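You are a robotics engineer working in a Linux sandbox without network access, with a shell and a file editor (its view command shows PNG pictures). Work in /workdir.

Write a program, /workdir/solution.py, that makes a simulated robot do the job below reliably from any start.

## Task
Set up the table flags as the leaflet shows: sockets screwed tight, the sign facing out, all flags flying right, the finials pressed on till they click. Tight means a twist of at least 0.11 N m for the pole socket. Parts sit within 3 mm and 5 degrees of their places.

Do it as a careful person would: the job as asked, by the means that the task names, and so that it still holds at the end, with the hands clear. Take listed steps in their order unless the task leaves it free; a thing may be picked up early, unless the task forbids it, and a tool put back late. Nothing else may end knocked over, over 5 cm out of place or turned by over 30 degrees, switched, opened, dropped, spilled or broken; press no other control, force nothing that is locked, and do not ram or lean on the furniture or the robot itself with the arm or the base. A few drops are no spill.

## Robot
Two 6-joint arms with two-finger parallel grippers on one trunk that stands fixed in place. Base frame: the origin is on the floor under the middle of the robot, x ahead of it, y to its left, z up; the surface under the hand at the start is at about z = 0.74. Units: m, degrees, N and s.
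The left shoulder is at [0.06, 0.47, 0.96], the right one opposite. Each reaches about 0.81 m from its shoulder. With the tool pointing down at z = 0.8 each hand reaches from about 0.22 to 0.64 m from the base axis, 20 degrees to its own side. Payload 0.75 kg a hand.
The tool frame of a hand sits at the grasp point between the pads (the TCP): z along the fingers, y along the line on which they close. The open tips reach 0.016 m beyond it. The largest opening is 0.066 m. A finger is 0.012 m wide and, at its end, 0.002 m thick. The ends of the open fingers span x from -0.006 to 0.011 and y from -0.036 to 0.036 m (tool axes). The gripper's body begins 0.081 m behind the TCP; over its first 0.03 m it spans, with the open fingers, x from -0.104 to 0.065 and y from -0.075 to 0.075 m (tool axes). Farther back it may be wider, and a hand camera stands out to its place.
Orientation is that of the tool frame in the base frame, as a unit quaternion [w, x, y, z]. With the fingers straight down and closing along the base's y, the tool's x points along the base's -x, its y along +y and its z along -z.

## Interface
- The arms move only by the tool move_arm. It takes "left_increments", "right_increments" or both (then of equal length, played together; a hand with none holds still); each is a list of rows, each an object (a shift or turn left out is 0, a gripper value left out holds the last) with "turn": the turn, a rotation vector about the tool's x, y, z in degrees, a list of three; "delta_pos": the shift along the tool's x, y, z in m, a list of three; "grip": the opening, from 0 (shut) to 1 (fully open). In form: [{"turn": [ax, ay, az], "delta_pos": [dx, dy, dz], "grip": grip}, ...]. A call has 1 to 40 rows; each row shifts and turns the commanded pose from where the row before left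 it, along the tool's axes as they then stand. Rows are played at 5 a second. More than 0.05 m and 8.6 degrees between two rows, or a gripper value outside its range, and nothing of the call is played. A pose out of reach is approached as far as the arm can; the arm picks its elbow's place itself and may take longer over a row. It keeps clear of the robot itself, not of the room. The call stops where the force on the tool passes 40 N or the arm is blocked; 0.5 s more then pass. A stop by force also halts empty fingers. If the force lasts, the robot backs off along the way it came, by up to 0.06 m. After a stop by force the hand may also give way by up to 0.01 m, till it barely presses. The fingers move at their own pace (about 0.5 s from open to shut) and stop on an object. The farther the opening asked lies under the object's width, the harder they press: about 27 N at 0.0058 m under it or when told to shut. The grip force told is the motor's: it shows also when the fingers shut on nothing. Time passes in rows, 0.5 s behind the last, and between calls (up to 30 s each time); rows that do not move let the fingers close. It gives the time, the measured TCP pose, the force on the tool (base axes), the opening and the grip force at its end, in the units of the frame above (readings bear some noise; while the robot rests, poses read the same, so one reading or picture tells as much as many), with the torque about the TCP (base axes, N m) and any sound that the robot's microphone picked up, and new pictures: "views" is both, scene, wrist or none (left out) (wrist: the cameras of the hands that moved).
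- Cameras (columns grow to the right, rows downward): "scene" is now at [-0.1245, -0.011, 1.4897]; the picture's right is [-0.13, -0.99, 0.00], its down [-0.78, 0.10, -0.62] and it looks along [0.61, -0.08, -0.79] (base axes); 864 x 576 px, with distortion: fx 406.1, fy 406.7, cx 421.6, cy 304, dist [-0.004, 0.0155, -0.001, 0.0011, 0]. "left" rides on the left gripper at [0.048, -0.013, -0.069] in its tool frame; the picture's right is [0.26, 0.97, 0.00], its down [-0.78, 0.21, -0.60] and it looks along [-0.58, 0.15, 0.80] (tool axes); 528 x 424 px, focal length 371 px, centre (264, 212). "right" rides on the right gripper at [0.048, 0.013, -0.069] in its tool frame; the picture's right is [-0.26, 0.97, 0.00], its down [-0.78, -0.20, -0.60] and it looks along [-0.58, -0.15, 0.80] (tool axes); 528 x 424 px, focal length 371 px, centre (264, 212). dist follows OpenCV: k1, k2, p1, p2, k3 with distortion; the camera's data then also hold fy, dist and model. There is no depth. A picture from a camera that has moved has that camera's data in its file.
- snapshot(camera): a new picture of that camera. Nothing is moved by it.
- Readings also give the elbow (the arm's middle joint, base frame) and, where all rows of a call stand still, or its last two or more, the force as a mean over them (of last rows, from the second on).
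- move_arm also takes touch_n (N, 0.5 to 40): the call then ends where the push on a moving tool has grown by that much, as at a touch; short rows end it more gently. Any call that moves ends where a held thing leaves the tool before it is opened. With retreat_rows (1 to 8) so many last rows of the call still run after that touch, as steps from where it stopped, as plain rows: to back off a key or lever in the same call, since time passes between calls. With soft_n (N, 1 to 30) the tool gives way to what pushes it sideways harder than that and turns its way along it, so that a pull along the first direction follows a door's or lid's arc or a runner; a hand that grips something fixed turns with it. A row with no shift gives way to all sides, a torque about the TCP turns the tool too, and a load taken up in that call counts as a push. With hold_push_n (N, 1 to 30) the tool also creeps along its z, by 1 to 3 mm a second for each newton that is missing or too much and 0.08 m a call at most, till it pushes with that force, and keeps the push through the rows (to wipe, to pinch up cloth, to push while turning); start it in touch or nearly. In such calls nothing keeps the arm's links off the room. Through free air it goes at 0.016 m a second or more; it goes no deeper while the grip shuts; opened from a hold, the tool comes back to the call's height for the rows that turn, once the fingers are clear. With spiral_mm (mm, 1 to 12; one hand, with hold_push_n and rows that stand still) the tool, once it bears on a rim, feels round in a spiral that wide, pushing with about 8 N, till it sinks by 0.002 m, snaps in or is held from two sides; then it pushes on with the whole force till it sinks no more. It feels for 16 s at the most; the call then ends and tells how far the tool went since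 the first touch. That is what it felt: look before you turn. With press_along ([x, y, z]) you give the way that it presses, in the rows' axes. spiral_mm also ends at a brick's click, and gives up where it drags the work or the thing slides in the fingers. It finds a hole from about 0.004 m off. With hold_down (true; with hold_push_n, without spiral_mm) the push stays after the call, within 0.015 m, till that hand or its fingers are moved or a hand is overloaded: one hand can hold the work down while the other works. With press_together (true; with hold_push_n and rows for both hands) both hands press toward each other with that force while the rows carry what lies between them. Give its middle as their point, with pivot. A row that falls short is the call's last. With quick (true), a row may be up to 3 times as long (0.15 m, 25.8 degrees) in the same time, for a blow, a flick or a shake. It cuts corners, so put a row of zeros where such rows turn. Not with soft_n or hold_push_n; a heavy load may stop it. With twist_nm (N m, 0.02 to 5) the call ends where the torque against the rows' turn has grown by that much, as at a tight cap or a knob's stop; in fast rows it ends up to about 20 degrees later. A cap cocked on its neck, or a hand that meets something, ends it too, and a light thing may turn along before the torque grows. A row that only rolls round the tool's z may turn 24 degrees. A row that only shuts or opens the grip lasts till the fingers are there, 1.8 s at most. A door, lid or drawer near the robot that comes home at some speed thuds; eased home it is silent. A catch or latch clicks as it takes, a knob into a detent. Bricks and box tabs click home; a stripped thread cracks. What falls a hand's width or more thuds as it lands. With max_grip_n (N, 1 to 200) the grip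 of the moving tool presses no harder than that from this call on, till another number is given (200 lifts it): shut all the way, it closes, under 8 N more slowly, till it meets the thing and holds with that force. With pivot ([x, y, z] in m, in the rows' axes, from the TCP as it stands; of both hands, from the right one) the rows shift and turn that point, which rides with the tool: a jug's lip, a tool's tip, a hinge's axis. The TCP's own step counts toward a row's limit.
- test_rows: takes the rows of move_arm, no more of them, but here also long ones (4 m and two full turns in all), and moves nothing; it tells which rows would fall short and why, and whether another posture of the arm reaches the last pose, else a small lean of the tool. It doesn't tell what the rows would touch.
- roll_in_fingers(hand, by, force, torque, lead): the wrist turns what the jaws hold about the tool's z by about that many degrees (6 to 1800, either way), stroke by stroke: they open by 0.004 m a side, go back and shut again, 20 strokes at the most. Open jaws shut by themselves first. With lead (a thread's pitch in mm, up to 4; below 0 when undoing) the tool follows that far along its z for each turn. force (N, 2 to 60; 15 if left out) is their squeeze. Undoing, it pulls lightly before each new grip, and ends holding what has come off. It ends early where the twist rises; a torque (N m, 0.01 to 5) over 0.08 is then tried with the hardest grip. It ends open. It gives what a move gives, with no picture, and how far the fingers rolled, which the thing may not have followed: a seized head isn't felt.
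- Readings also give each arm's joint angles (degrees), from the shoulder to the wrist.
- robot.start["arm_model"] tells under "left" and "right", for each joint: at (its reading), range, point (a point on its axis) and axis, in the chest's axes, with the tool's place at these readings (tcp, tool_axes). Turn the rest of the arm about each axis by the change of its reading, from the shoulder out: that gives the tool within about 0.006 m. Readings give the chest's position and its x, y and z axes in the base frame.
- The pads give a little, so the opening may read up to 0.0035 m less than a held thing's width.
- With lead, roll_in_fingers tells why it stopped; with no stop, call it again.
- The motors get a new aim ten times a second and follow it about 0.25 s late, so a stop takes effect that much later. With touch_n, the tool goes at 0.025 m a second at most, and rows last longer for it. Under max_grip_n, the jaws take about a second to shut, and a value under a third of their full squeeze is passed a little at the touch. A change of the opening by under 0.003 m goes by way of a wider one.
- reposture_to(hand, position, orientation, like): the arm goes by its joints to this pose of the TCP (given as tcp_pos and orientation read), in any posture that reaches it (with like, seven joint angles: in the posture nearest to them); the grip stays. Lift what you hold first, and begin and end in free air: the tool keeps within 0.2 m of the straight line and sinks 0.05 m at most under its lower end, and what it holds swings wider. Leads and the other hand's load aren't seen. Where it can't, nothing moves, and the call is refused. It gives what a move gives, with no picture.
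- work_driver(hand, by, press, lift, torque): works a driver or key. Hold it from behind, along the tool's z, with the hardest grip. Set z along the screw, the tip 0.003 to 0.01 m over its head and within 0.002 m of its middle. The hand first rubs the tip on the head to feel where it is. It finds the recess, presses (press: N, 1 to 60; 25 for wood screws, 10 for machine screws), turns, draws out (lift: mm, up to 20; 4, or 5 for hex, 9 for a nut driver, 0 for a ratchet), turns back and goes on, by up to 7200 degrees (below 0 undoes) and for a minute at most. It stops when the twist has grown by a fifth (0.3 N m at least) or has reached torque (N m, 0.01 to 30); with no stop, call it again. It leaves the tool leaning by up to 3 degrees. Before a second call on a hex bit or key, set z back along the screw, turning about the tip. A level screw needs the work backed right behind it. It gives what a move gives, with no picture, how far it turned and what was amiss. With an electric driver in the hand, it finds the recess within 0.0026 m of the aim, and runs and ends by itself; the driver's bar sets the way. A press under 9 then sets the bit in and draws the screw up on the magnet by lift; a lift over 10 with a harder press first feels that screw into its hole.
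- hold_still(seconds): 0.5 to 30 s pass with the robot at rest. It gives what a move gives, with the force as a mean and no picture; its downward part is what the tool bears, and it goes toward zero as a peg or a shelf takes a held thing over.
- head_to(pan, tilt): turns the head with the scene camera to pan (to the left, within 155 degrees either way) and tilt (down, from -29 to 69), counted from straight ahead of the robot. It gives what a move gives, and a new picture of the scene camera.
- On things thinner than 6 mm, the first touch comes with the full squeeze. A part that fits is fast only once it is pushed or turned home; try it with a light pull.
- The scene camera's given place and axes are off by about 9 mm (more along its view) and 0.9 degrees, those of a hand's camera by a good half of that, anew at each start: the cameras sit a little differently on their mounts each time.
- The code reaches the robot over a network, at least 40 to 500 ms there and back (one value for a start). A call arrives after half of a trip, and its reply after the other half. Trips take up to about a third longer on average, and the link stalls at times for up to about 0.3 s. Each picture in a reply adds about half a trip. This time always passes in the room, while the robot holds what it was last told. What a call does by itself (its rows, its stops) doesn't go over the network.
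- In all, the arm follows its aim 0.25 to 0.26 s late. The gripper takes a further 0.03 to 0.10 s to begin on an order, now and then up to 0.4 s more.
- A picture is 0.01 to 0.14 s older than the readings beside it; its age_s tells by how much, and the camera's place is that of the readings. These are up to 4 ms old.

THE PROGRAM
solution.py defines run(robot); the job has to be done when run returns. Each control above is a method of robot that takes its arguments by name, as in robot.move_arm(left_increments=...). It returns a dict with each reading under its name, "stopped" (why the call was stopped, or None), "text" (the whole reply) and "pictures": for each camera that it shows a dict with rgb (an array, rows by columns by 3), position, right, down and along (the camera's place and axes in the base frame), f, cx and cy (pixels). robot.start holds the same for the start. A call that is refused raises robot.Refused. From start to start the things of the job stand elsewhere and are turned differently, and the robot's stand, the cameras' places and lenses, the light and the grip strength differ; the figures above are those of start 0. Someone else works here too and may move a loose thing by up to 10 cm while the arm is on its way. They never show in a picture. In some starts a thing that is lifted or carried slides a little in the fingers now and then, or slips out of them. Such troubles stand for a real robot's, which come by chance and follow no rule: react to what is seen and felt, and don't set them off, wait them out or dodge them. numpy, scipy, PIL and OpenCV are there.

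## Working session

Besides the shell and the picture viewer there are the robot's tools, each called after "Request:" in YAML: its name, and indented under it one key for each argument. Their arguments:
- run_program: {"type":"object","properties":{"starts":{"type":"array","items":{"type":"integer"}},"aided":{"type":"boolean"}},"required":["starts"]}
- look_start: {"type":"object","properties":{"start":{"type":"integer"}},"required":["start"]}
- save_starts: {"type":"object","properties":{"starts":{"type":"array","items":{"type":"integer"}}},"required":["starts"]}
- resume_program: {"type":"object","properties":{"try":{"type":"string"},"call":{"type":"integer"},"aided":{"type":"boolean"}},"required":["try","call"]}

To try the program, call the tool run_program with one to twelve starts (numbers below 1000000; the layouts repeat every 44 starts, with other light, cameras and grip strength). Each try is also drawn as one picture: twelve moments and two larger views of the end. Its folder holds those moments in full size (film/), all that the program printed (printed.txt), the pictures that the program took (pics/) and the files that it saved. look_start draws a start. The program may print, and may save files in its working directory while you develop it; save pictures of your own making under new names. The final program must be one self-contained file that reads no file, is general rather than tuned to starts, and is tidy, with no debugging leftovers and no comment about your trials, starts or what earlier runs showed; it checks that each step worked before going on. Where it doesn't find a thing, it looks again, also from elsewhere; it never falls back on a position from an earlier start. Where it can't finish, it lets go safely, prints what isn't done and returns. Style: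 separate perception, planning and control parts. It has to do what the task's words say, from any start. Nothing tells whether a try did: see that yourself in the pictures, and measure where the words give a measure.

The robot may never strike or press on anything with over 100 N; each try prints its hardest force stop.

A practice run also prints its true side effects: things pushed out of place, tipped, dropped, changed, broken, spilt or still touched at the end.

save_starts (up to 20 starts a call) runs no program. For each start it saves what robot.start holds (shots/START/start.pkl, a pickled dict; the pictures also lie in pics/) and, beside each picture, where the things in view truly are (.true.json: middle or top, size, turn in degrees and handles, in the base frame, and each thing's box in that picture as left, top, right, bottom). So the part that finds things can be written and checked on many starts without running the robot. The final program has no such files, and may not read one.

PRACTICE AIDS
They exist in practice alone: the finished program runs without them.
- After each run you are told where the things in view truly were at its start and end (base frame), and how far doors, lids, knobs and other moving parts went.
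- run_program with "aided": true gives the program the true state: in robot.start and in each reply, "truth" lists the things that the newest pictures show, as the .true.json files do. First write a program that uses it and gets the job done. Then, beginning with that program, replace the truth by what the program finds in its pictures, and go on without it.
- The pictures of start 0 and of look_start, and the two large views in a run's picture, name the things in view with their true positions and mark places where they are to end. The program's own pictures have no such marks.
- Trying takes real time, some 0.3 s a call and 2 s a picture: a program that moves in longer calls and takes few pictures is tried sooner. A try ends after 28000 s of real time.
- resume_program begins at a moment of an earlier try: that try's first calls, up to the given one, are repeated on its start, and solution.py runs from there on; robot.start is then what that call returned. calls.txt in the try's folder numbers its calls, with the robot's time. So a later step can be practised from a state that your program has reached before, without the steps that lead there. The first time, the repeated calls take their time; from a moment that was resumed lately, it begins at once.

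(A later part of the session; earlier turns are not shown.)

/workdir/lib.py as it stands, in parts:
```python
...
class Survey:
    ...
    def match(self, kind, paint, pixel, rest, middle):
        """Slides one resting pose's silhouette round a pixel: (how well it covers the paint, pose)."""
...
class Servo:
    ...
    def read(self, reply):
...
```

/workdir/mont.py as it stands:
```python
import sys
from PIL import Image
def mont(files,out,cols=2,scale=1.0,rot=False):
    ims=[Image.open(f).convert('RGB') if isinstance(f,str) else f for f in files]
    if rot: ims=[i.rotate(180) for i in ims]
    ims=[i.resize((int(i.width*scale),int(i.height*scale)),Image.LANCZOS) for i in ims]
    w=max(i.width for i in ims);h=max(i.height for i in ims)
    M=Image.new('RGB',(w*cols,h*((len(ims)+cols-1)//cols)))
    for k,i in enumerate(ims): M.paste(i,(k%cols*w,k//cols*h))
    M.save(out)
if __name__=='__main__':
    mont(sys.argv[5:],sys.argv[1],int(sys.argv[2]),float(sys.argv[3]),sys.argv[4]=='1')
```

Request:
run_program:
  starts: [441,457,459,460,462,465,468,470,472,474,476,479]
  aided: false

```text
start 441: the program ran to its end; ended at 1986 s after 1068 calls; force stops 0; side effects: none; picture: runs/036_start441/film.png
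truly, at the start (base frame, m): flag pole middle [0.538, 0.23, 0.839], turned -90.0 degrees; teal flag middle [0.388, -0.317, 0.784], turned -90.0 degrees; flag pole middle [0.538, 0.292, 0.839], turned -90.0 degrees; orange flag middle [0.538, -0.317, 0.784], turned -90.0 degrees; flag pole middle [0.538, 0.354, 0.839], turned -90.0 degrees; purple flag middle [0.463, -0.317, 0.784], turned -90.0 degrees; welcome sign middle [0.353, -0.08, 0.766], turned -90.0 degrees; pole socket middle [0.418, 0.176, 0.77], turned 7.0 degrees; ball finial middle [0.32, 0.239, 0.763], turned -143.0 degrees; pole socket middle [0.483, 0.319, 0.77], turned 34.0 degrees; ball finial middle [0.384, 0.272, 0.763], turned 57.0 degrees; pole socket middle [0.456, 0.404, 0.77], turned -12.0 degrees; ball finial middle [0.444, 0.456, 0.754], turned 150.0 degrees; flag board middle [0.438, 0.0, 0.759], turned -90.0 degrees; flag plinth middle [0.498, 0.0, 0.765], turned -90.0 degrees
truly, at the end (base frame, m): flag pole middle [0.51, -0.125, 0.876], turned 148.0 degrees; teal flag middle [0.509, 0.072, 0.916], turned -89.0 degrees; flag pole middle [0.51, 0.0, 0.876], turned -167.0 degrees; orange flag middle [0.51, -0.053, 0.916], turned -90.0 degrees; flag pole middle [0.509, 0.125, 0.876], turned -119.0 degrees; purple flag middle [0.51, -0.178, 0.916], turned -90.0 degrees; welcome sign middle [0.466, 0.003, 0.788], turned -90.0 degrees; pole socket middle [0.51, -0.122, 0.792], turned -64.0 degrees; ball finial middle [0.51, -0.128, 0.973], turned 149.0 degrees; pole socket middle [0.509, 0.003, 0.792], turned -49.0 degrees; ball finial middle [0.51, -0.003, 0.973], turned -31.0 degrees; pole socket middle [0.509, 0.128, 0.792], turned -57.0 degrees; ball finial middle [0.509,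 0.122, 0.973], turned 60.0 degrees
The table flags are set up.

start 457: the program ran to its end; ended at 1665 s after 1005 calls; force stops 0; side effects: none; picture: runs/036_start457/film.png
truly, at the start (base frame, m): flag pole middle [0.538, 0.08, 0.839], turned -90.0 degrees; teal flag middle [0.388, -0.467, 0.784], turned -90.0 degrees; flag pole middle [0.538, 0.142, 0.839], turned -90.0 degrees; orange flag middle [0.538, -0.467, 0.784], turned -90.0 degrees; flag pole middle [0.538, 0.204, 0.839], turned -90.0 degrees; purple flag middle [0.463, -0.467, 0.784], turned -90.0 degrees; welcome sign middle [0.353, -0.23, 0.766], turned -90.0 degrees; pole socket middle [0.459, 0.076, 0.77], turned -166.0 degrees; ball finial middle [0.319, 0.107, 0.763], turned -4.0 degrees; pole socket middle [0.457, 0.127, 0.77], turned -128.0 degrees; ball finial middle [0.352, 0.189, 0.763], turned 28.0 degrees; pole socket middle [0.456, 0.237, 0.77], turned -73.0 degrees; ball finial middle [0.269, 0.224, 0.754], turned -84.0 degrees; flag plinth middle [0.498, -0.15, 0.765], turned -90.0 degrees; flag board middle [0.438, -0.15, 0.759], turned -90.0 degrees; flag leaflet middle [0.718, -0.083, 0.873], turned -89.0 degrees
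truly, at the end (base frame, m): flag pole middle [0.511, -0.277, 0.876], turned 179.0 degrees; teal flag middle [0.51, -0.081, 0.916], turned -90.0 degrees; flag pole middle [0.511, -0.153, 0.876], turned 93.0 degrees; orange flag middle [0.511, -0.207, 0.915], turned -89.0 degrees; flag pole middle [0.51, -0.028, 0.876], turned -161.0 degrees; purple flag middle [0.512, -0.33, 0.916], turned -89.0 degrees; welcome sign middle [0.467, -0.151, 0.788], turned -90.0 degrees; pole socket middle [0.511, -0.276, 0.792], turned 133.0 degrees; ball finial middle [0.511, -0.279, 0.973], turned -44.0 degrees; pole socket middle [0.511, -0.151, 0.792], turned 153.0 degrees; ball finial middle [0.511, -0.156, 0.973], turned -13.0 degrees; pole socket middle [0.51, -0.026, 0.792], turned -135.0 degrees; ball finial middle [0.51, -0.031, 0.973], turned 48.0 degrees; flag board middle [0.438, -0.15, 0.759], turned -90.0 degrees
The table flags are set up.

start 459: the program ran to its end; ended at 1744 s after 1029 calls; force stops 0; side effects: none; picture: runs/036_start459/film.png
truly, at the start (base frame, m): flag pole middle [0.538, 0.13, 0.839], turned -90.0 degrees; teal flag middle [0.388, -0.417, 0.784], turned -90.0 degrees; flag pole middle [0.538, 0.192, 0.839], turned -90.0 degrees; orange flag middle [0.538, -0.417, 0.784], turned -90.0 degrees; flag pole middle [0.538, 0.254, 0.839], turned -90.0 degrees; purple flag middle [0.463, -0.417, 0.784], turned -90.0 degrees; welcome sign middle [0.353, -0.18, 0.766], turned -90.0 degrees; pole socket middle [0.486, 0.114, 0.77], turned 81.0 degrees; ball finial middle [0.294, 0.108, 0.763], turned -108.0 degrees; pole socket middle [0.468, 0.207, 0.77], turned 154.0 degrees; ball finial middle [0.321, 0.18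, 0.763], turned -33.0 degrees; pole socket middle [0.418, 0.228, 0.77], turned 47.0 degrees; ball finial middle [0.294, 0.253, 0.763], turned -172.0 degrees; flag board middle [0.438, -0.1, 0.759], turned -90.0 degrees; flag plinth middle [0.498, -0.1, 0.765], turned -90.0 degrees; flag leaflet middle [0.752, -0.101, 0.873], turned -91.0 degrees
truly, at the end (base frame, m): flag pole middle [0.511, -0.227, 0.876], turned 50.0 degrees; teal flag middle [0.509, -0.03, 0.916], turned -91.0 degrees; flag pole middle [0.511, -0.102, 0.876], turned 163.0 degrees; orange flag middle [0.511, -0.155, 0.916], turned -90.0 degrees; flag pole middle [0.51, 0.023, 0.876], turned -81.0 degrees; purple flag middle [0.511, -0.28, 0.916], turned -90.0 degrees; welcome sign middle [0.467, -0.101, 0.788], turned -90.0 degrees; pole socket middle [0.511, -0.225, 0.792], turned -48.0 degrees; ball finial middle [0.511, -0.229, 0.973], turned -147.0 degrees; pole socket middle [0.511, -0.1, 0.792], turned 10.0 degrees; ball finial middle [0.511, -0.104, 0.973], turned -71.0 degrees; pole socket middle [0.511, 0.025, 0.792], turned 77.0 degrees; ball finial middle [0.51, 0.021, 0.973], turned -102.0 degrees
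The table flags are set up.

start 460: the program ran to its end; ended at 1758 s after 1095 calls; force stops 0; side effects: none; picture: runs/036_start460/film.png
truly, at the start (base frame, m): flag pole middle [0.538, 0.23, 0.839], turned -90.0 degrees; teal flag middle [0.388, -0.317, 0.784], turned -90.0 degrees; flag pole middle [0.538, 0.292, 0.839], turned -90.0 degrees; orange flag middle [0.538, -0.318, 0.784], turned -90.0 degrees; flag pole middle [0.538, 0.354, 0.839], turned -90.0 degrees; purple flag middle [0.463, -0.317, 0.784], turned -90.0 degrees; welcome sign middle [0.353, -0.08, 0.766], turned -90.0 degrees; pole socket middle [0.447, 0.198, 0.77], turned -146.0 degrees; ball finial middle [0.397, 0.195, 0.763], turned -71.0 degrees; pole socket middle [0.464, 0.247, 0.77], turned -64.0 degrees; ball finial middle [0.4, 0.259, 0.763], turned -25.0 degrees; pole socket middle [0.438, 0.461, 0.761], turned 108.0 degrees; ball finial middle [0.265, 0.336, 0.754], turned 48.0 degrees; flag board middle [0.438, 0.0, 0.759], turned -90.0 degrees; flag plinth middle [0.498, 0.0, 0.765], turned -90.0 degrees; flag leaflet middle [0.762, -0.015, 0.873], turned -80.0 degrees
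truly, at the end (base frame, m): flag pole middle [0.512, -0.127, 0.876], turned 153.0 degrees; teal flag middle [0.51, 0.071, 0.916], turned -91.0 degrees; flag pole middle [0.511, -0.001, 0.876], turned 139.0 degrees; orange flag middle [0.512, -0.054, 0.916], turned -90.0 degrees; flag pole middle [0.511, 0.124, 0.876], turned -109.0 degrees; purple flag middle [0.513, -0.181, 0.915], turned -89.0 degrees; welcome sign middle [0.468, 0.0, 0.788], turned -90.0 degrees; pole socket middle [0.512, -0.124, 0.792], turned 153.0 degrees; ball finial middle [0.512, -0.13, 0.973], turned -82.0 degrees; pole socket middle [0.511, 0.001, 0.792], turned -113.0 degrees; ball finial middle [0.511, 0.122, 0.973], turned 95.0 degrees; pole socket middle [0.511, 0.126, 0.792], turned 54.0 degrees; ball finial middle [0.512, -0.003, 0.973], turned 170.0 degrees
The table flags are set up.

start 462: the program ran to its end; ended at 1675 s after 1036 calls; force stops 0; side effects: none; picture: runs/036_start462/film.png
truly, at the start (base frame, m): flag pole middle [0.538, 0.18, 0.839], turned -90.0 degrees; teal flag middle [0.388, -0.367, 0.784], turned -90.0 degrees; flag pole middle [0.538, 0.242, 0.839], turned -90.0 degrees; orange flag middle [0.538, -0.368, 0.784], turned -90.0 degrees; flag pole middle [0.538, 0.304, 0.839], turned -90.0 degrees; purple flag middle [0.463, -0.367, 0.784], turned -90.0 degrees; welcome sign middle [0.353, -0.13, 0.766], turned -90.0 degrees; pole socket middle [0.501, 0.199, 0.77], turned -179.0 degrees; ball finial middle [0.353, 0.18, 0.763], turned -90.0 degrees; pole socket middle [0.435, 0.254, 0.77], turned -63.0 degrees; ball finial middle [0.324, 0.223, 0.763], turned -34.0 degrees; pole socket middle [0.391, 0.353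, 0.77], turned 172.0 degrees; ball finial middle [0.423, 0.405, 0.754], turned 127.0 degrees; flag board middle [0.438, -0.05, 0.759], turned -90.0 degrees; flag plinth middle [0.498, -0.05, 0.765], turned -90.0 degrees
truly, at the end (base frame, m): flag pole middle [0.51, -0.177, 0.876], turned 50.0 degrees; teal flag middle [0.509, 0.021, 0.916], turned -91.0 degrees; flag pole middle [0.51, -0.052, 0.876], turned 128.0 degrees; orange flag middle [0.51, -0.106, 0.915], turned -90.0 degrees; flag pole middle [0.51, 0.074, 0.876], turned -88.0 degrees; purple flag middle [0.509, -0.23, 0.915], turned -91.0 degrees; welcome sign middle [0.466, -0.05, 0.788], turned -90.0 degrees; pole socket middle [0.51, -0.174, 0.792], turned 50.0 degrees; ball finial middle [0.51, -0.18, 0.973], turned -130.0 degrees; pole socket middle [0.51, -0.049, 0.792], turned -22.0 degrees; ball finial middle [0.509, 0.072, 0.973], turned 122.0 degrees; pole socket middle [0.51, 0.076, 0.792], turned 173.0 degrees; ball finial middle [0.511, -0.055, 0.973], turned 177.0 degrees
The table flags are set up.

start 465: the program ran to its end; ended at 1713 s after 1027 calls; force stops 0; side effects: none; picture: runs/036_start465/film.png
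truly, at the start (base frame, m): flag pole middle [0.488, 0.13, 0.839], turned -90.0 degrees; teal flag middle [0.338, -0.417, 0.784], turned -90.0 degrees; flag pole middle [0.488, 0.192, 0.839], turned -90.0 degrees; orange flag middle [0.488, -0.417, 0.784], turned -90.0 degrees; flag pole middle [0.488, 0.254, 0.839], turned -90.0 degrees; purple flag middle [0.413, -0.417, 0.784], turned -90.0 degrees; welcome sign middle [0.303, -0.18, 0.766], turned -90.0 degrees; pole socket middle [0.427, 0.087, 0.77], turned -5.0 degrees; ball finial middle [0.297, 0.075, 0.763], turned 26.0 degrees; pole socket middle [0.379, 0.125, 0.77], turned 100.0 degrees; ball finial middle [0.33, 0.204, 0.763], turned 75.0 degrees; pole socket middle [0.394, 0.284, 0.77], turned -45.0 degrees; ball finial middle [0.238, 0.237, 0.763], turned -160.0 degrees; flag board middle [0.388, -0.1, 0.759], turned -90.0 degrees; flag plinth middle [0.448, -0.1, 0.765], turned -90.0 degrees; flag leaflet middle [0.691, -0.148, 0.873], turned -94.0 degrees
truly, at the end (base frame, m): flag pole middle [0.461, -0.226, 0.876], turned 165.0 degrees; teal flag middle [0.46, -0.031, 0.915], turned -91.0 degrees; flag pole middle [0.461, -0.101, 0.876], turned 180.0 degrees; orange flag middle [0.461, -0.155, 0.916], turned -89.0 degrees; flag pole middle [0.461, 0.023, 0.876], turned -129.0 degrees; purple flag middle [0.46, -0.279, 0.916], turned -91.0 degrees; welcome sign middle [0.417, -0.1, 0.788], turned -90.0 degrees; pole socket middle [0.461, -0.224, 0.792], turned 4.0 degrees; ball finial middle [0.461, -0.228, 0.973], turned -34.0 degrees; pole socket middle [0.461, -0.099, 0.792], turned 113.0 degrees; ball finial middle [0.46, -0.104, 0.973], turned -24.0 degrees; pole socket middle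 [0.461, 0.026, 0.792], turned -129.0 degrees; ball finial middle [0.46, 0.02, 0.973], turned -80.0 degrees
putting the left socket on: the socket slipped out of the left hand
The table flags are set up.

start 468: the program ran to its end; ended at 1588 s after 1004 calls; force stops 0; side effects: none; picture: runs/036_start468/film.png
truly, at the start (base frame, m): flag pole middle [0.538, 0.18, 0.839], turned -90.0 degrees; teal flag middle [0.388, -0.367, 0.784], turned -90.0 degrees; flag pole middle [0.538, 0.242, 0.839], turned -90.0 degrees; orange flag middle [0.538, -0.368, 0.784], turned -90.0 degrees; flag pole middle [0.538, 0.304, 0.839], turned -90.0 degrees; purple flag middle [0.463, -0.367, 0.784], turned -90.0 degrees; welcome sign middle [0.353, -0.13, 0.766], turned -90.0 degrees; pole socket middle [0.457, 0.155, 0.77], turned 167.0 degrees; ball finial middle [0.371, 0.16, 0.763], turned -2.0 degrees; pole socket middle [0.463, 0.266, 0.77], turned 155.0 degrees; ball finial middle [0.391, 0.289, 0.763], turned -58.0 degrees; pole socket middle [0.501, 0.353, 0.77], turned 27.0 degrees; ball finial middle [0.375, 0.327, 0.763], turned 89.0 degrees; flag board middle [0.438, -0.05, 0.759], turned -90.0 degrees; flag plinth middle [0.498, -0.05, 0.765], turned -90.0 degrees
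truly, at the end (base frame, m): flag pole middle [0.511, -0.177, 0.876], turned -105.0 degrees; teal flag middle [0.51, 0.02, 0.916], turned -90.0 degrees; flag pole middle [0.51, -0.051, 0.876], turned 138.0 degrees; orange flag middle [0.509, -0.104, 0.916], turned -91.0 degrees; flag pole middle [0.51, 0.074, 0.876], turned -88.0 degrees; purple flag middle [0.512, -0.23, 0.916], turned -89.0 degrees; welcome sign middle [0.466, -0.05, 0.788], turned -90.0 degrees; pole socket middle [0.51, -0.174, 0.792], turned 105.0 degrees; ball finial middle [0.511, -0.18, 0.973], turned -42.0 degrees; pole socket middle [0.51, -0.049, 0.792], turned 65.0 degrees; ball finial middle [0.51, -0.053, 0.973], turned -167.0 degrees; pole socket middle [0.509, 0.076, 0.792], turned -24.0 degrees; ball finial middle [0.51, 0.071, 0.973], turned 129.0 degrees
The table flags are set up.

start 470: the program ran to its end; ended at 2036 s after 1016 calls; force stops 0; side effects: none; picture: runs/036_start470/film.png
truly, at the start (base frame, m): flag pole middle [0.538, 0.18, 0.839], turned -90.0 degrees; teal flag middle [0.388, -0.367, 0.784], turned -90.0 degrees; flag pole middle [0.538, 0.242, 0.839], turned -90.0 degrees; orange flag middle [0.538, -0.368, 0.784], turned -90.0 degrees; flag pole middle [0.538, 0.304, 0.839], turned -90.0 degrees; purple flag middle [0.463, -0.367, 0.784], turned -90.0 degrees; welcome sign middle [0.353, -0.13, 0.766], turned -90.0 degrees; pole socket middle [0.495, 0.189, 0.77], turned 117.0 degrees; ball finial middle [0.323, 0.144, 0.763], turned -176.0 degrees; pole socket middle [0.446, 0.239, 0.77], turned 93.0 degrees; ball finial middle [0.389, 0.229, 0.763], turned 78.0 degrees; pole socket middle [0.404, 0.406, 0.761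], turned -92.0 degrees; ball finial middle [0.378, 0.311, 0.763], turned -109.0 degrees; flag board middle [0.438, -0.05, 0.759], turned -90.0 degrees; flag plinth middle [0.498, -0.05, 0.765], turned -90.0 degrees; flag leaflet middle [0.733, -0.138, 0.873], turned -85.0 degrees
truly, at the end (base frame, m): flag pole middle [0.511, -0.177, 0.876], turned 45.0 degrees; teal flag middle [0.512, 0.019, 0.915], turned -90.0 degrees; flag pole middle [0.511, -0.052, 0.876], turned 133.0 degrees; orange flag middle [0.51, -0.106, 0.916], turned -92.0 degrees; flag pole middle [0.512, 0.073, 0.876], turned 98.0 degrees; purple flag middle [0.511, -0.231, 0.916], turned -90.0 degrees; welcome sign middle [0.467, -0.05, 0.788], turned -90.0 degrees; pole socket middle [0.511, -0.175, 0.792], turned -18.0 degrees; ball finial middle [0.511, -0.18, 0.973], turned 146.0 degrees; pole socket middle [0.511, -0.05, 0.792], turned 13.0 degrees; ball finial middle [0.511, -0.056, 0.973], turned -21.0 degrees; pole socket middle [0.512, 0.075, 0.792], turned -172.0 degrees; ball finial middle [0.512, 0.069, 0.973], turned -179.0 degrees
The table flags are set up.

start 472: the program ran to its end; ended at 1962 s after 1238 calls; force stops 0; side effects: none; picture: runs/036_start472/film.png
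truly, at the start (base frame, m): flag pole middle [0.538, 0.13, 0.839], turned -90.0 degrees; teal flag middle [0.388, -0.417, 0.784], turned -90.0 degrees; flag pole middle [0.538, 0.192, 0.839], turned -90.0 degrees; orange flag middle [0.538, -0.418, 0.784], turned -90.0 degrees; flag pole middle [0.538, 0.254, 0.839], turned -90.0 degrees; purple flag middle [0.463, -0.417, 0.784], turned -90.0 degrees; welcome sign middle [0.353, -0.18, 0.766], turned -90.0 degrees; pole socket middle [0.486, 0.108, 0.77], turned -180.0 degrees; ball finial middle [0.34, 0.169, 0.763], turned 54.0 degrees; pole socket middle [0.415, 0.205, 0.77], turned -139.0 degrees; ball finial middle [0.3, 0.199, 0.763], turned 139.0 degrees; pole socket middle [0.395, 0.285, 0.77], turned -116.0 degrees; ball finial middle [0.287, 0.246, 0.763], turned 91.0 degrees; flag board middle [0.438, -0.1, 0.759], turned -90.0 degrees; flag plinth middle [0.498, -0.1, 0.765], turned -90.0 degrees; flag leaflet middle [0.741, -0.118, 0.873], turned -98.0 degrees
truly, at the end (base frame, m): flag pole middle [0.511, -0.228, 0.876], turned -116.0 degrees; teal flag middle [0.515, -0.03, 0.916], turned -90.0 degrees; flag pole middle [0.512, -0.103, 0.876], turned 172.0 degrees; orange flag middle [0.512, -0.156, 0.916], turned -90.0 degrees; flag pole middle [0.515, 0.023, 0.876], turned -42.0 degrees; purple flag middle [0.511, -0.281, 0.916], turned -91.0 degrees; welcome sign middle [0.469, -0.1, 0.788], turned -91.0 degrees; pole socket middle [0.511, -0.226, 0.792], turned 88.0 degrees; ball finial middle [0.511, -0.23, 0.973], turned 14.0 degrees; pole socket middle [0.512, -0.101, 0.792], turned 177.0 degrees; ball finial middle [0.512, -0.106, 0.973], turned 71.0 degrees; pole socket middle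 [0.513, 0.024, 0.792], turned -80.0 degrees; ball finial middle [0.516, 0.021, 0.973], turned -180.0 degrees
putting the right socket on: the socket is not where it was
pressing the left finial on: the fingers missed the finial
pressing the left finial on: the fingers missed the finial
pressing the left finial on: the fingers missed the finial
setting the flags to fly right: the fingers missed the finial
The table flags are set up.

start 474: the program ran to its end; ended at 1805 s after 1021 calls; force stops 0; side effects: none; picture: runs/036_start474/film.png
truly, at the start (base frame, m): flag pole middle [0.538, 0.23, 0.839], turned -90.0 degrees; teal flag middle [0.388, -0.317, 0.784], turned -90.0 degrees; flag pole middle [0.538, 0.292, 0.839], turned -90.0 degrees; orange flag middle [0.538, -0.317, 0.784], turned -90.0 degrees; flag pole middle [0.538, 0.354, 0.839], turned -90.0 degrees; purple flag middle [0.463, -0.317, 0.784], turned -90.0 degrees; welcome sign middle [0.353, -0.08, 0.766], turned -90.0 degrees; pole socket middle [0.419, 0.223, 0.77], turned 76.0 degrees; ball finial middle [0.359, 0.197, 0.763], turned -15.0 degrees; pole socket middle [0.485, 0.281, 0.77], turned 85.0 degrees; ball finial middle [0.302, 0.318, 0.763], turned -149.0 degrees; pole socket middle [0.399, 0.446, 0.761], turned -51.0 degrees; ball finial middle [0.335, 0.387, 0.763], turned 75.0 degrees; flag board middle [0.438, 0.0, 0.759], turned -90.0 degrees; flag plinth middle [0.498, 0.0, 0.765], turned -90.0 degrees; flag leaflet middle [0.76, -0.025, 0.873], turned -100.0 degrees
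truly, at the end (base frame, m): flag pole middle [0.51, -0.126, 0.876], turned 151.0 degrees; teal flag middle [0.508, 0.07, 0.916], turned -92.0 degrees; flag pole middle [0.511, -0.001, 0.876], turned -164.0 degrees; orange flag middle [0.51, -0.055, 0.916], turned -91.0 degrees; flag pole middle [0.51, 0.124, 0.876], turned -111.0 degrees; purple flag middle [0.51, -0.18, 0.915], turned -91.0 degrees; welcome sign middle [0.467, 0.002, 0.788], turned -90.0 degrees; pole socket middle [0.51, -0.124, 0.792], turned 1.0 degrees; ball finial middle [0.512, -0.004, 0.973], turned -148.0 degrees; pole socket middle [0.511, 0.001, 0.792], turned 16.0 degrees; ball finial middle [0.51, -0.129, 0.973], turned 101.0 degrees; pole socket middle [0.511, 0.126, 0.792], turned -21.0 degrees; ball finial middle [0.51, 0.121, 0.973], turned -15.0 degrees
The table flags are set up.

start 476: the program ran to its end; ended at 1779 s after 947 calls; force stops 0; side effects: none; picture: runs/036_start476/film.png
truly, at the start (base frame, m): flag pole middle [0.488, 0.13, 0.839], turned -90.0 degrees; teal flag middle [0.338, -0.417, 0.784], turned -90.0 degrees; flag pole middle [0.488, 0.192, 0.839], turned -90.0 degrees; orange flag middle [0.488, -0.417, 0.784], turned -90.0 degrees; flag pole middle [0.488, 0.254, 0.839], turned -90.0 degrees; purple flag middle [0.413, -0.417, 0.784], turned -90.0 degrees; welcome sign middle [0.303, -0.18, 0.766], turned -90.0 degrees; pole socket middle [0.383, 0.13, 0.77], turned -90.0 degrees; ball finial middle [0.245, 0.13, 0.763], turned 176.0 degrees; pole socket middle [0.445, 0.159, 0.77], turned -99.0 degrees; ball finial middle [0.319, 0.218, 0.763], turned 14.0 degrees; pole socket middle [0.367, 0.328, 0.761],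 turned -62.0 degrees; ball finial middle [0.313, 0.319, 0.754], turned -138.0 degrees; flag board middle [0.388, -0.1, 0.759], turned -90.0 degrees; flag plinth middle [0.448, -0.1, 0.765], turned -90.0 degrees; flag leaflet middle [0.71, -0.096, 0.873], turned -92.0 degrees
truly, at the end (base frame, m): flag pole middle [0.46, -0.227, 0.876], turned 172.0 degrees; teal flag middle [0.46, -0.03, 0.916], turned -90.0 degrees; flag pole middle [0.459, -0.103, 0.876], turned -157.0 degrees; orange flag middle [0.46, -0.156, 0.915], turned -89.0 degrees; flag pole middle [0.459, 0.023, 0.876], turned -113.0 degrees; purple flag middle [0.46, -0.28, 0.916], turned -90.0 degrees; welcome sign middle [0.416, -0.1, 0.788], turned -90.0 degrees; pole socket middle [0.46, -0.225, 0.792], turned 160.0 degrees; ball finial middle [0.46, -0.229, 0.973], turned 76.0 degrees; pole socket middle [0.459, -0.1, 0.792], turned 173.0 degrees; ball finial middle [0.459, -0.106, 0.973], turned -95.0 degrees; pole socket middle [0.459, 0.025, 0.792], turned -167.0 degrees; ball finial middle [0.459, 0.02, 0.973], turned -97.0 degrees
The table flags are set up.

start 479: the program ran to its end; ended at 1882 s after 1258 calls; force stops 0; side effects: none; picture: runs/036_start479/film.png
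truly, at the start (base frame, m): flag pole middle [0.588, 0.23, 0.839], turned -90.0 degrees; teal flag middle [0.438, -0.317, 0.784], turned -90.0 degrees; flag pole middle [0.588, 0.292, 0.839], turned -90.0 degrees; orange flag middle [0.588, -0.317, 0.784], turned -90.0 degrees; flag pole middle [0.588, 0.354, 0.839], turned -90.0 degrees; purple flag middle [0.513, -0.317, 0.784], turned -90.0 degrees; welcome sign middle [0.403, -0.08, 0.766], turned -90.0 degrees; pole socket middle [0.523, 0.237, 0.77], turned -78.0 degrees; ball finial middle [0.374, 0.212, 0.763], turned -58.0 degrees; pole socket middle [0.483, 0.292, 0.77], turned -90.0 degrees; ball finial middle [0.373, 0.314, 0.763], turned 163.0 degrees; pole socket middle [0.473, 0.4, 0.77], turned -25.0 degrees; ball finial middle [0.364, 0.381, 0.763], turned -17.0 degrees; flag board middle [0.488, 0.0, 0.759], turned -90.0 degrees; flag plinth middle [0.548, 0.0, 0.765], turned -90.0 degrees
truly, at the end (base frame, m): flag pole middle [0.56, -0.127, 0.876], turned -133.0 degrees; teal flag middle [0.56, 0.071, 0.916], turned -90.0 degrees; flag pole middle [0.561, -0.002, 0.876], turned 180.0 degrees; orange flag middle [0.561, -0.055, 0.916], turned -90.0 degrees; flag pole middle [0.561, 0.124, 0.876], turned -133.0 degrees; purple flag middle [0.559, -0.18, 0.916], turned -91.0 degrees; welcome sign middle [0.517, 0.0, 0.788], turned -90.0 degrees; pole socket middle [0.56, -0.125, 0.792], turned -45.0 degrees; ball finial middle [0.56, -0.13, 0.973], turned -137.0 degrees; pole socket middle [0.561, 0.0, 0.792], turned -177.0 degrees; ball finial middle [0.561, -0.005, 0.973], turned 60.0 degrees; pole socket middle [0.561, 0.125, 0.792], turned -1.0 degrees; ball finial middle [0.561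, 0.122, 0.973], turned -96.0 degrees
putting the right socket on: the socket slipped out of the right hand
putting the left socket on: the socket slipped out of the left hand
The table flags are set up.
```

```bash
cd /workdir && ls runs/036_start472/pics/*.png | tail -75 | xargs -n1 basename | tr '\n' ' '; echo; grep -n head_to runs/036_start472/calls.txt | tail -9
```

```text
713_right.png 714_left.png 718_right.png 719_left.png 722_right.png 723_left.png 726_right.png 727_left.png 729_right.png 730_left.png 743_right.png 748_scene.png 752_left.png 754_left.png 759_left.png 763_left.png 766_left.png 769_left.png 771_left.png 772_right.png 776_left.png 777_right.png 783_left.png 784_right.png 799_left.png 804_scene.png 807_left.png 809_left.png 815_left.png 819_left.png 822_left.png 825_left.png 827_left.png 828_right.png 834_left.png 835_right.png 840_left.png 841_right.png 859_left.png 864_scene.png 867_right.png 869_right.png 873_right.png 877_right.png 880_right.png 883_right.png 885_right.png 886_left.png 893_right.png 894_left.png 899_right.png 900_left.png 914_right.png 920_scene.png 923_right.png 925_right.png 930_right.png 934_right.png 938_right.png 941_right.png 943_right.png 944_left.png 950_right.png 951_left.png 957_right.png 958_left.png 970_right.png 973_right.png 980_scene.png 983_right.png 985_right.png 990_right.png 993_right.png 996_left.png 998_left.png 
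809:809 1310.6 s head_to
864:864 1390.0 s head_to
923:923 1475.3 s head_to
992:992 1573.3 s head_to
1039:1039 1645.8 s head_to
1080:1080 1713.2 s head_to
1095:1095 1737.5 s head_to
1111:1111 1767.0 s head_to
1127:1127 1796.5 s head_to
```

View /workdir/runs/036_start472/film.png

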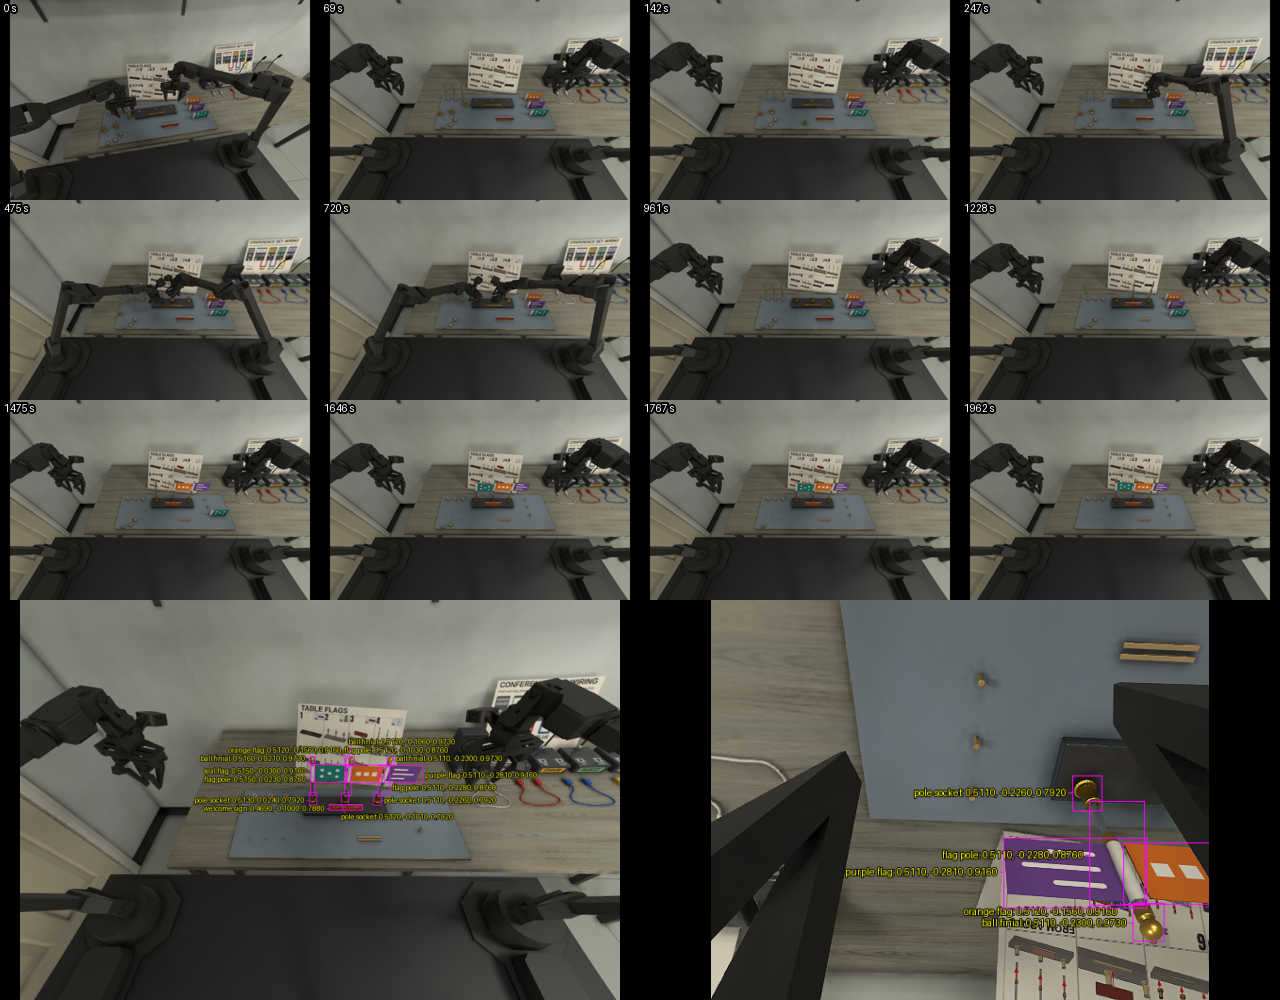

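```bash
cd /workdir && ls runs/036_start472/pics/*.png | xargs -n1 basename | sort -n | awk -F_ '$1>1000' | tr '\n' ' '; sed -n '1080,1112p' runs/036_start472/calls.txt | tr '\n' ';'
```

```text
1003_left.png 1008_left.png 1011_left.png 1012_left.png 1013_right.png 1020_left.png 1021_right.png 1025_left.png 1026_right.png 1042_left.png 1045_left.png 1050_scene.png 1053_left.png 1058_right.png 1060_right.png 1064_right.png 1068_right.png 1071_right.png 1072_left.png 1078_right.png 1079_left.png 1081_right.png 1082_left.png 1092_right.png 1097_scene.png 1100_left.png 1105_right.png 1107_right.png 1111_right.png 1115_right.png 1118_right.png 1119_left.png 1121_right.png 1122_left.png 1124_right.png 1125_left.png 1133_right.png 1138_scene.png 1141_left.png 1144_left.png 1146_left.png 1153_scene.png 1156_left.png 1160_left.png 1162_left.png 1169_scene.png 1172_left.png 1176_left.png 1178_left.png 1185_scene.png 1188_left.png 1192_left.png 1194_left.png 1198_left.png 1202_left.png 1205_left.png 1206_right.png 1213_left.png 1214_right.png 1218_left.png 1219_right.png 1229_left.png 1235_right.png 1239_right.png 1243_right.png 1249_left.png 1252_left.png 1261_right.png 1265_right.png 1268_right.png 1273_left.png 1275_left.png 1279_left.png 1286_right.png 1290_right.png 1293_right.png 1080 1713.2 s head_to;1081 1717.4 s move_arm;1082 1718.2 s reposture_to;1083 1719.0 s move_arm;1084 1722.7 s move_arm;1085 1723.5 s reposture_to;1086 1724.3 s move_arm;1087 1725.6 s move_arm;1088 1726.4 s move_arm;1089 1727.6 s move_arm;1090 1728.6 s move_arm;1091 1729.6 s move_arm;1092 1730.8 s move_arm;1093 1735.7 s move_arm;1094 1736.5 s reposture_to;1095 1737.5 s head_to;1096 1741.6 s move_arm;1097 1742.4 s reposture_to;1098 1743.2 s move_arm;1099 1750.6 s move_arm;1100 1752.0 s move_arm;1101 1752.8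 s reposture_to;1102 1753.6 s move_arm;1103 1754.9 s move_arm;1104 1755.7 s move_arm;1105 1756.9 s move_arm;1106 1757.9 s move_arm;1107 1758.9 s move_arm;1108 1760.1 s move_arm;1109 1765.1 s move_arm;1110 1765.9 s reposture_to;1111 1767.0 s head_to;1112 1771.1 s move_arm;
```

```bash
cd /workdir && P=runs/036_start472/pics; python3 mont.py v/a.png 3 1.0 1 $P/1141_left.png $P/1144_left.png $P/1146_left.png $P/1156_left.png $P/1160_left.png $P/1162_left.png $P/1188_left.png $P/1194_left.png $P/1198_left.png; cat $P/1198_left.json
```

```text
{"position": [0.3201, 0.3083, 0.8295], "right": [0.9106, -0.3513, -0.2178], "down": [0.1161, -0.2883, 0.9504], "along": [-0.3968, -0.8907, -0.2218], "f": 371.0, "cx": 264.0, "cy": 212.0, "age_s": 0.035}
```

View /workdir/v/a.png

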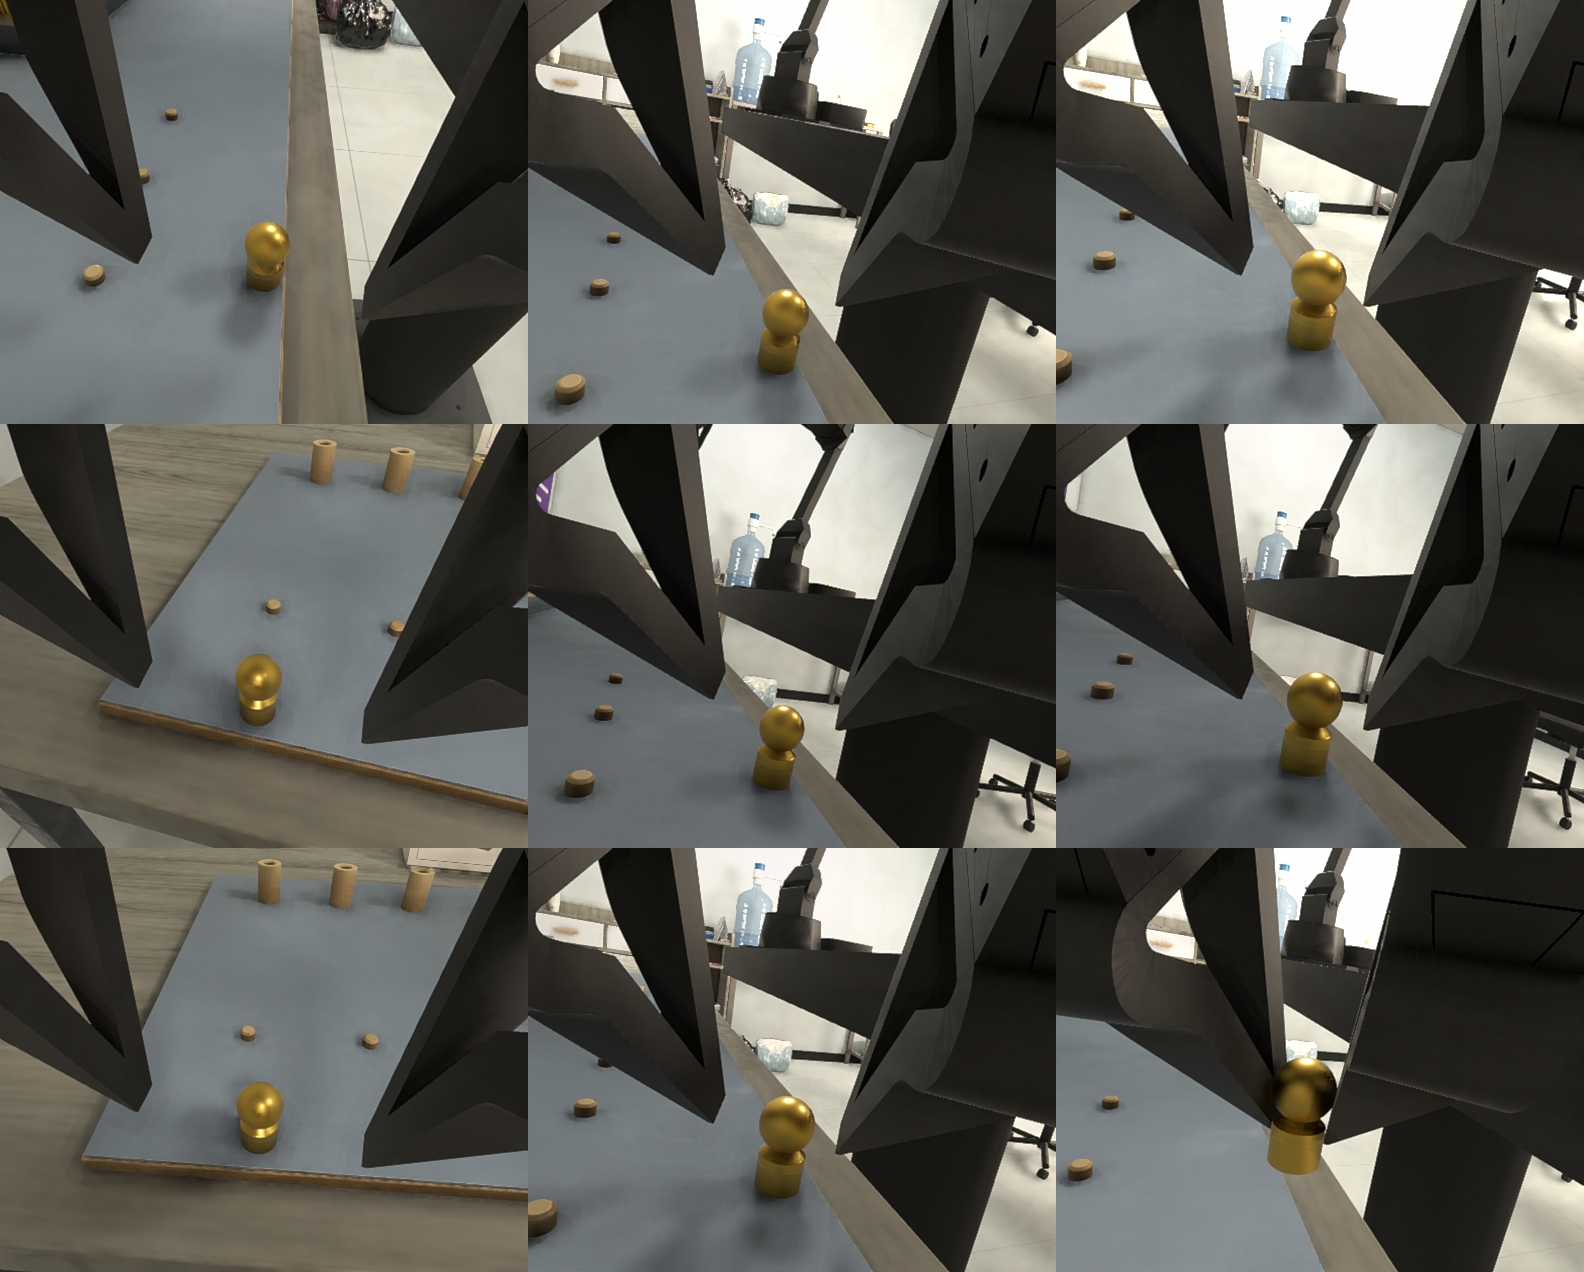

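```bash
cd /workdir && python3 - <<'EOF'
import glob, re, collections
import numpy as np
for d in sorted(glob.glob('runs/035_*')) + sorted(glob.glob('runs/032_*')):
    L = open(d + '/dev.txt').read().split('\n'); out = collections.defaultdict(list); kind = side = None
    for l in L:
        m = re.match(r'([lr]) look', l)
        if m: side = m.group(1)
        m = re.match(r'    find (\w+)', l)
        if m: kind = m.group(1)
        m = re.match(r'    opening ([\d.]+) ([\d.]+)', l)
        if m: out[kind].append(side + m.group(1)); f = m.group(2)
    print(d[5:], f, 'fin', ' '.join(out['finial']), '| soc', min(float(x[1:]) for x in out['socket']), max(float(x[1:]) for x in out['socket']), '| pole', min(float(x[1:]) for x in out['pole']), max(float(x[1:]) for x in out['pole']))
EOF
```

```text
035_start100 26.9 fin r15.3 l15.2 l15.7 r15.2 r15.3 | soc 18.0 18.3 | pole 6.4 6.9
035_start106 32.9 fin r15.4 l15.5 l15.3 l15.2 l15.1 | soc 18.0 18.2 | pole 6.5 6.6
035_start112 33.7 fin r15.2 l15.2 r15.0 l15.1 r15.0 r15.7 | soc 18.0 18.5 | pole 6.2 6.7
035_start115 32.8 fin l15.0 r14.9 l15.0 l15.1 r15.3 r15.4 r15.0 | soc 17.7 18.1 | pole 6.3 6.6
035_start120 32.8 fin r15.5 r15.0 l15.2 r15.3 r15.3 | soc 17.9 18.2 | pole 6.3 6.8
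035_start121 33.1 fin l15.2 r15.1 l15.2 l15.4 r15.3 l15.2 | soc 17.7 18.5 | pole 6.0 6.5
035_start123 33.1 fin r15.0 r15.1 l15.3 r15.1 r15.0 | soc 17.9 18.2 | pole 6.3 6.8
035_start126 33.1 fin l15.2 l15.3 l15.0 l14.8 l14.8 | soc 17.8 18.1 | pole 6.4 6.6
035_start130 26.3 fin l15.0 r15.3 l15.3 r15.2 l15.0 r15.3 r15.2 | soc 17.9 18.5 | pole 5.9 6.8
035_start88 30.2 fin r15.1 r15.1 l15.2 r15.2 r15.3 | soc 18.1 18.4 | pole 6.3 6.9
035_start90 20.6 fin l15.3 l15.4 l15.6 l14.9 l15.2 | soc 18.3 18.5 | pole 6.3 6.8
035_start98 20.8 fin l15.6 l15.1 l15.6 l15.7 l15.6 | soc 18.4 18.6 | pole 6.5 6.6
032_start47 33.2 fin l15.3 l15.1 l15.2 | soc 17.7 18.1 | pole 6.3 6.5
032_start48 32.5 fin l15.1 r15.2 l15.0 l15.5 | soc 17.9 18.3 | pole 6.5 6.6
032_start50 29.9 fin r15.2 l15.1 r15.2 l15.1 | soc 17.7 18.2 | pole 6.3 6.6
032_start51 23.0 fin r15.1 l15.3 l15.3 | soc 18.1 18.3 | pole 6.6 6.7
032_start53 32.8 fin r14.9 r15.2 l15.2 | soc 17.8 18.3 | pole 6.2 6.6
032_start54 33.2 fin l14.9 l15.2 l15.5 | soc 18.2 18.3 | pole 6.3 6.5
032_start57 20.0 fin r15.5 r15.5 r15.2 | soc 18.0 18.5 | pole 6.5 6.8
032_start59 25.6 fin r15.2 l15.2 l15.2 | soc 18.1 18.4 | pole 6.5 23.5
032_start67 32.8 fin l14.9 l15.2 l15.0 | soc 17.8 18.2 | pole 6.4 6.7
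032_start84 25.8 fin l15.4 r15.4 l15.3 l15.2 | soc 18.0 18.3 | pole 6.4 6.8
032_start85 30.6 fin r15.2 l15.2 l15.2 | soc 17.7 18.3 | pole 6.3 6.6
032_start86 30.9 fin l15.3 r15.2 l15.0 r15.1 l15.3 | soc 17.9 18.3 | pole 6.3 6.6
```

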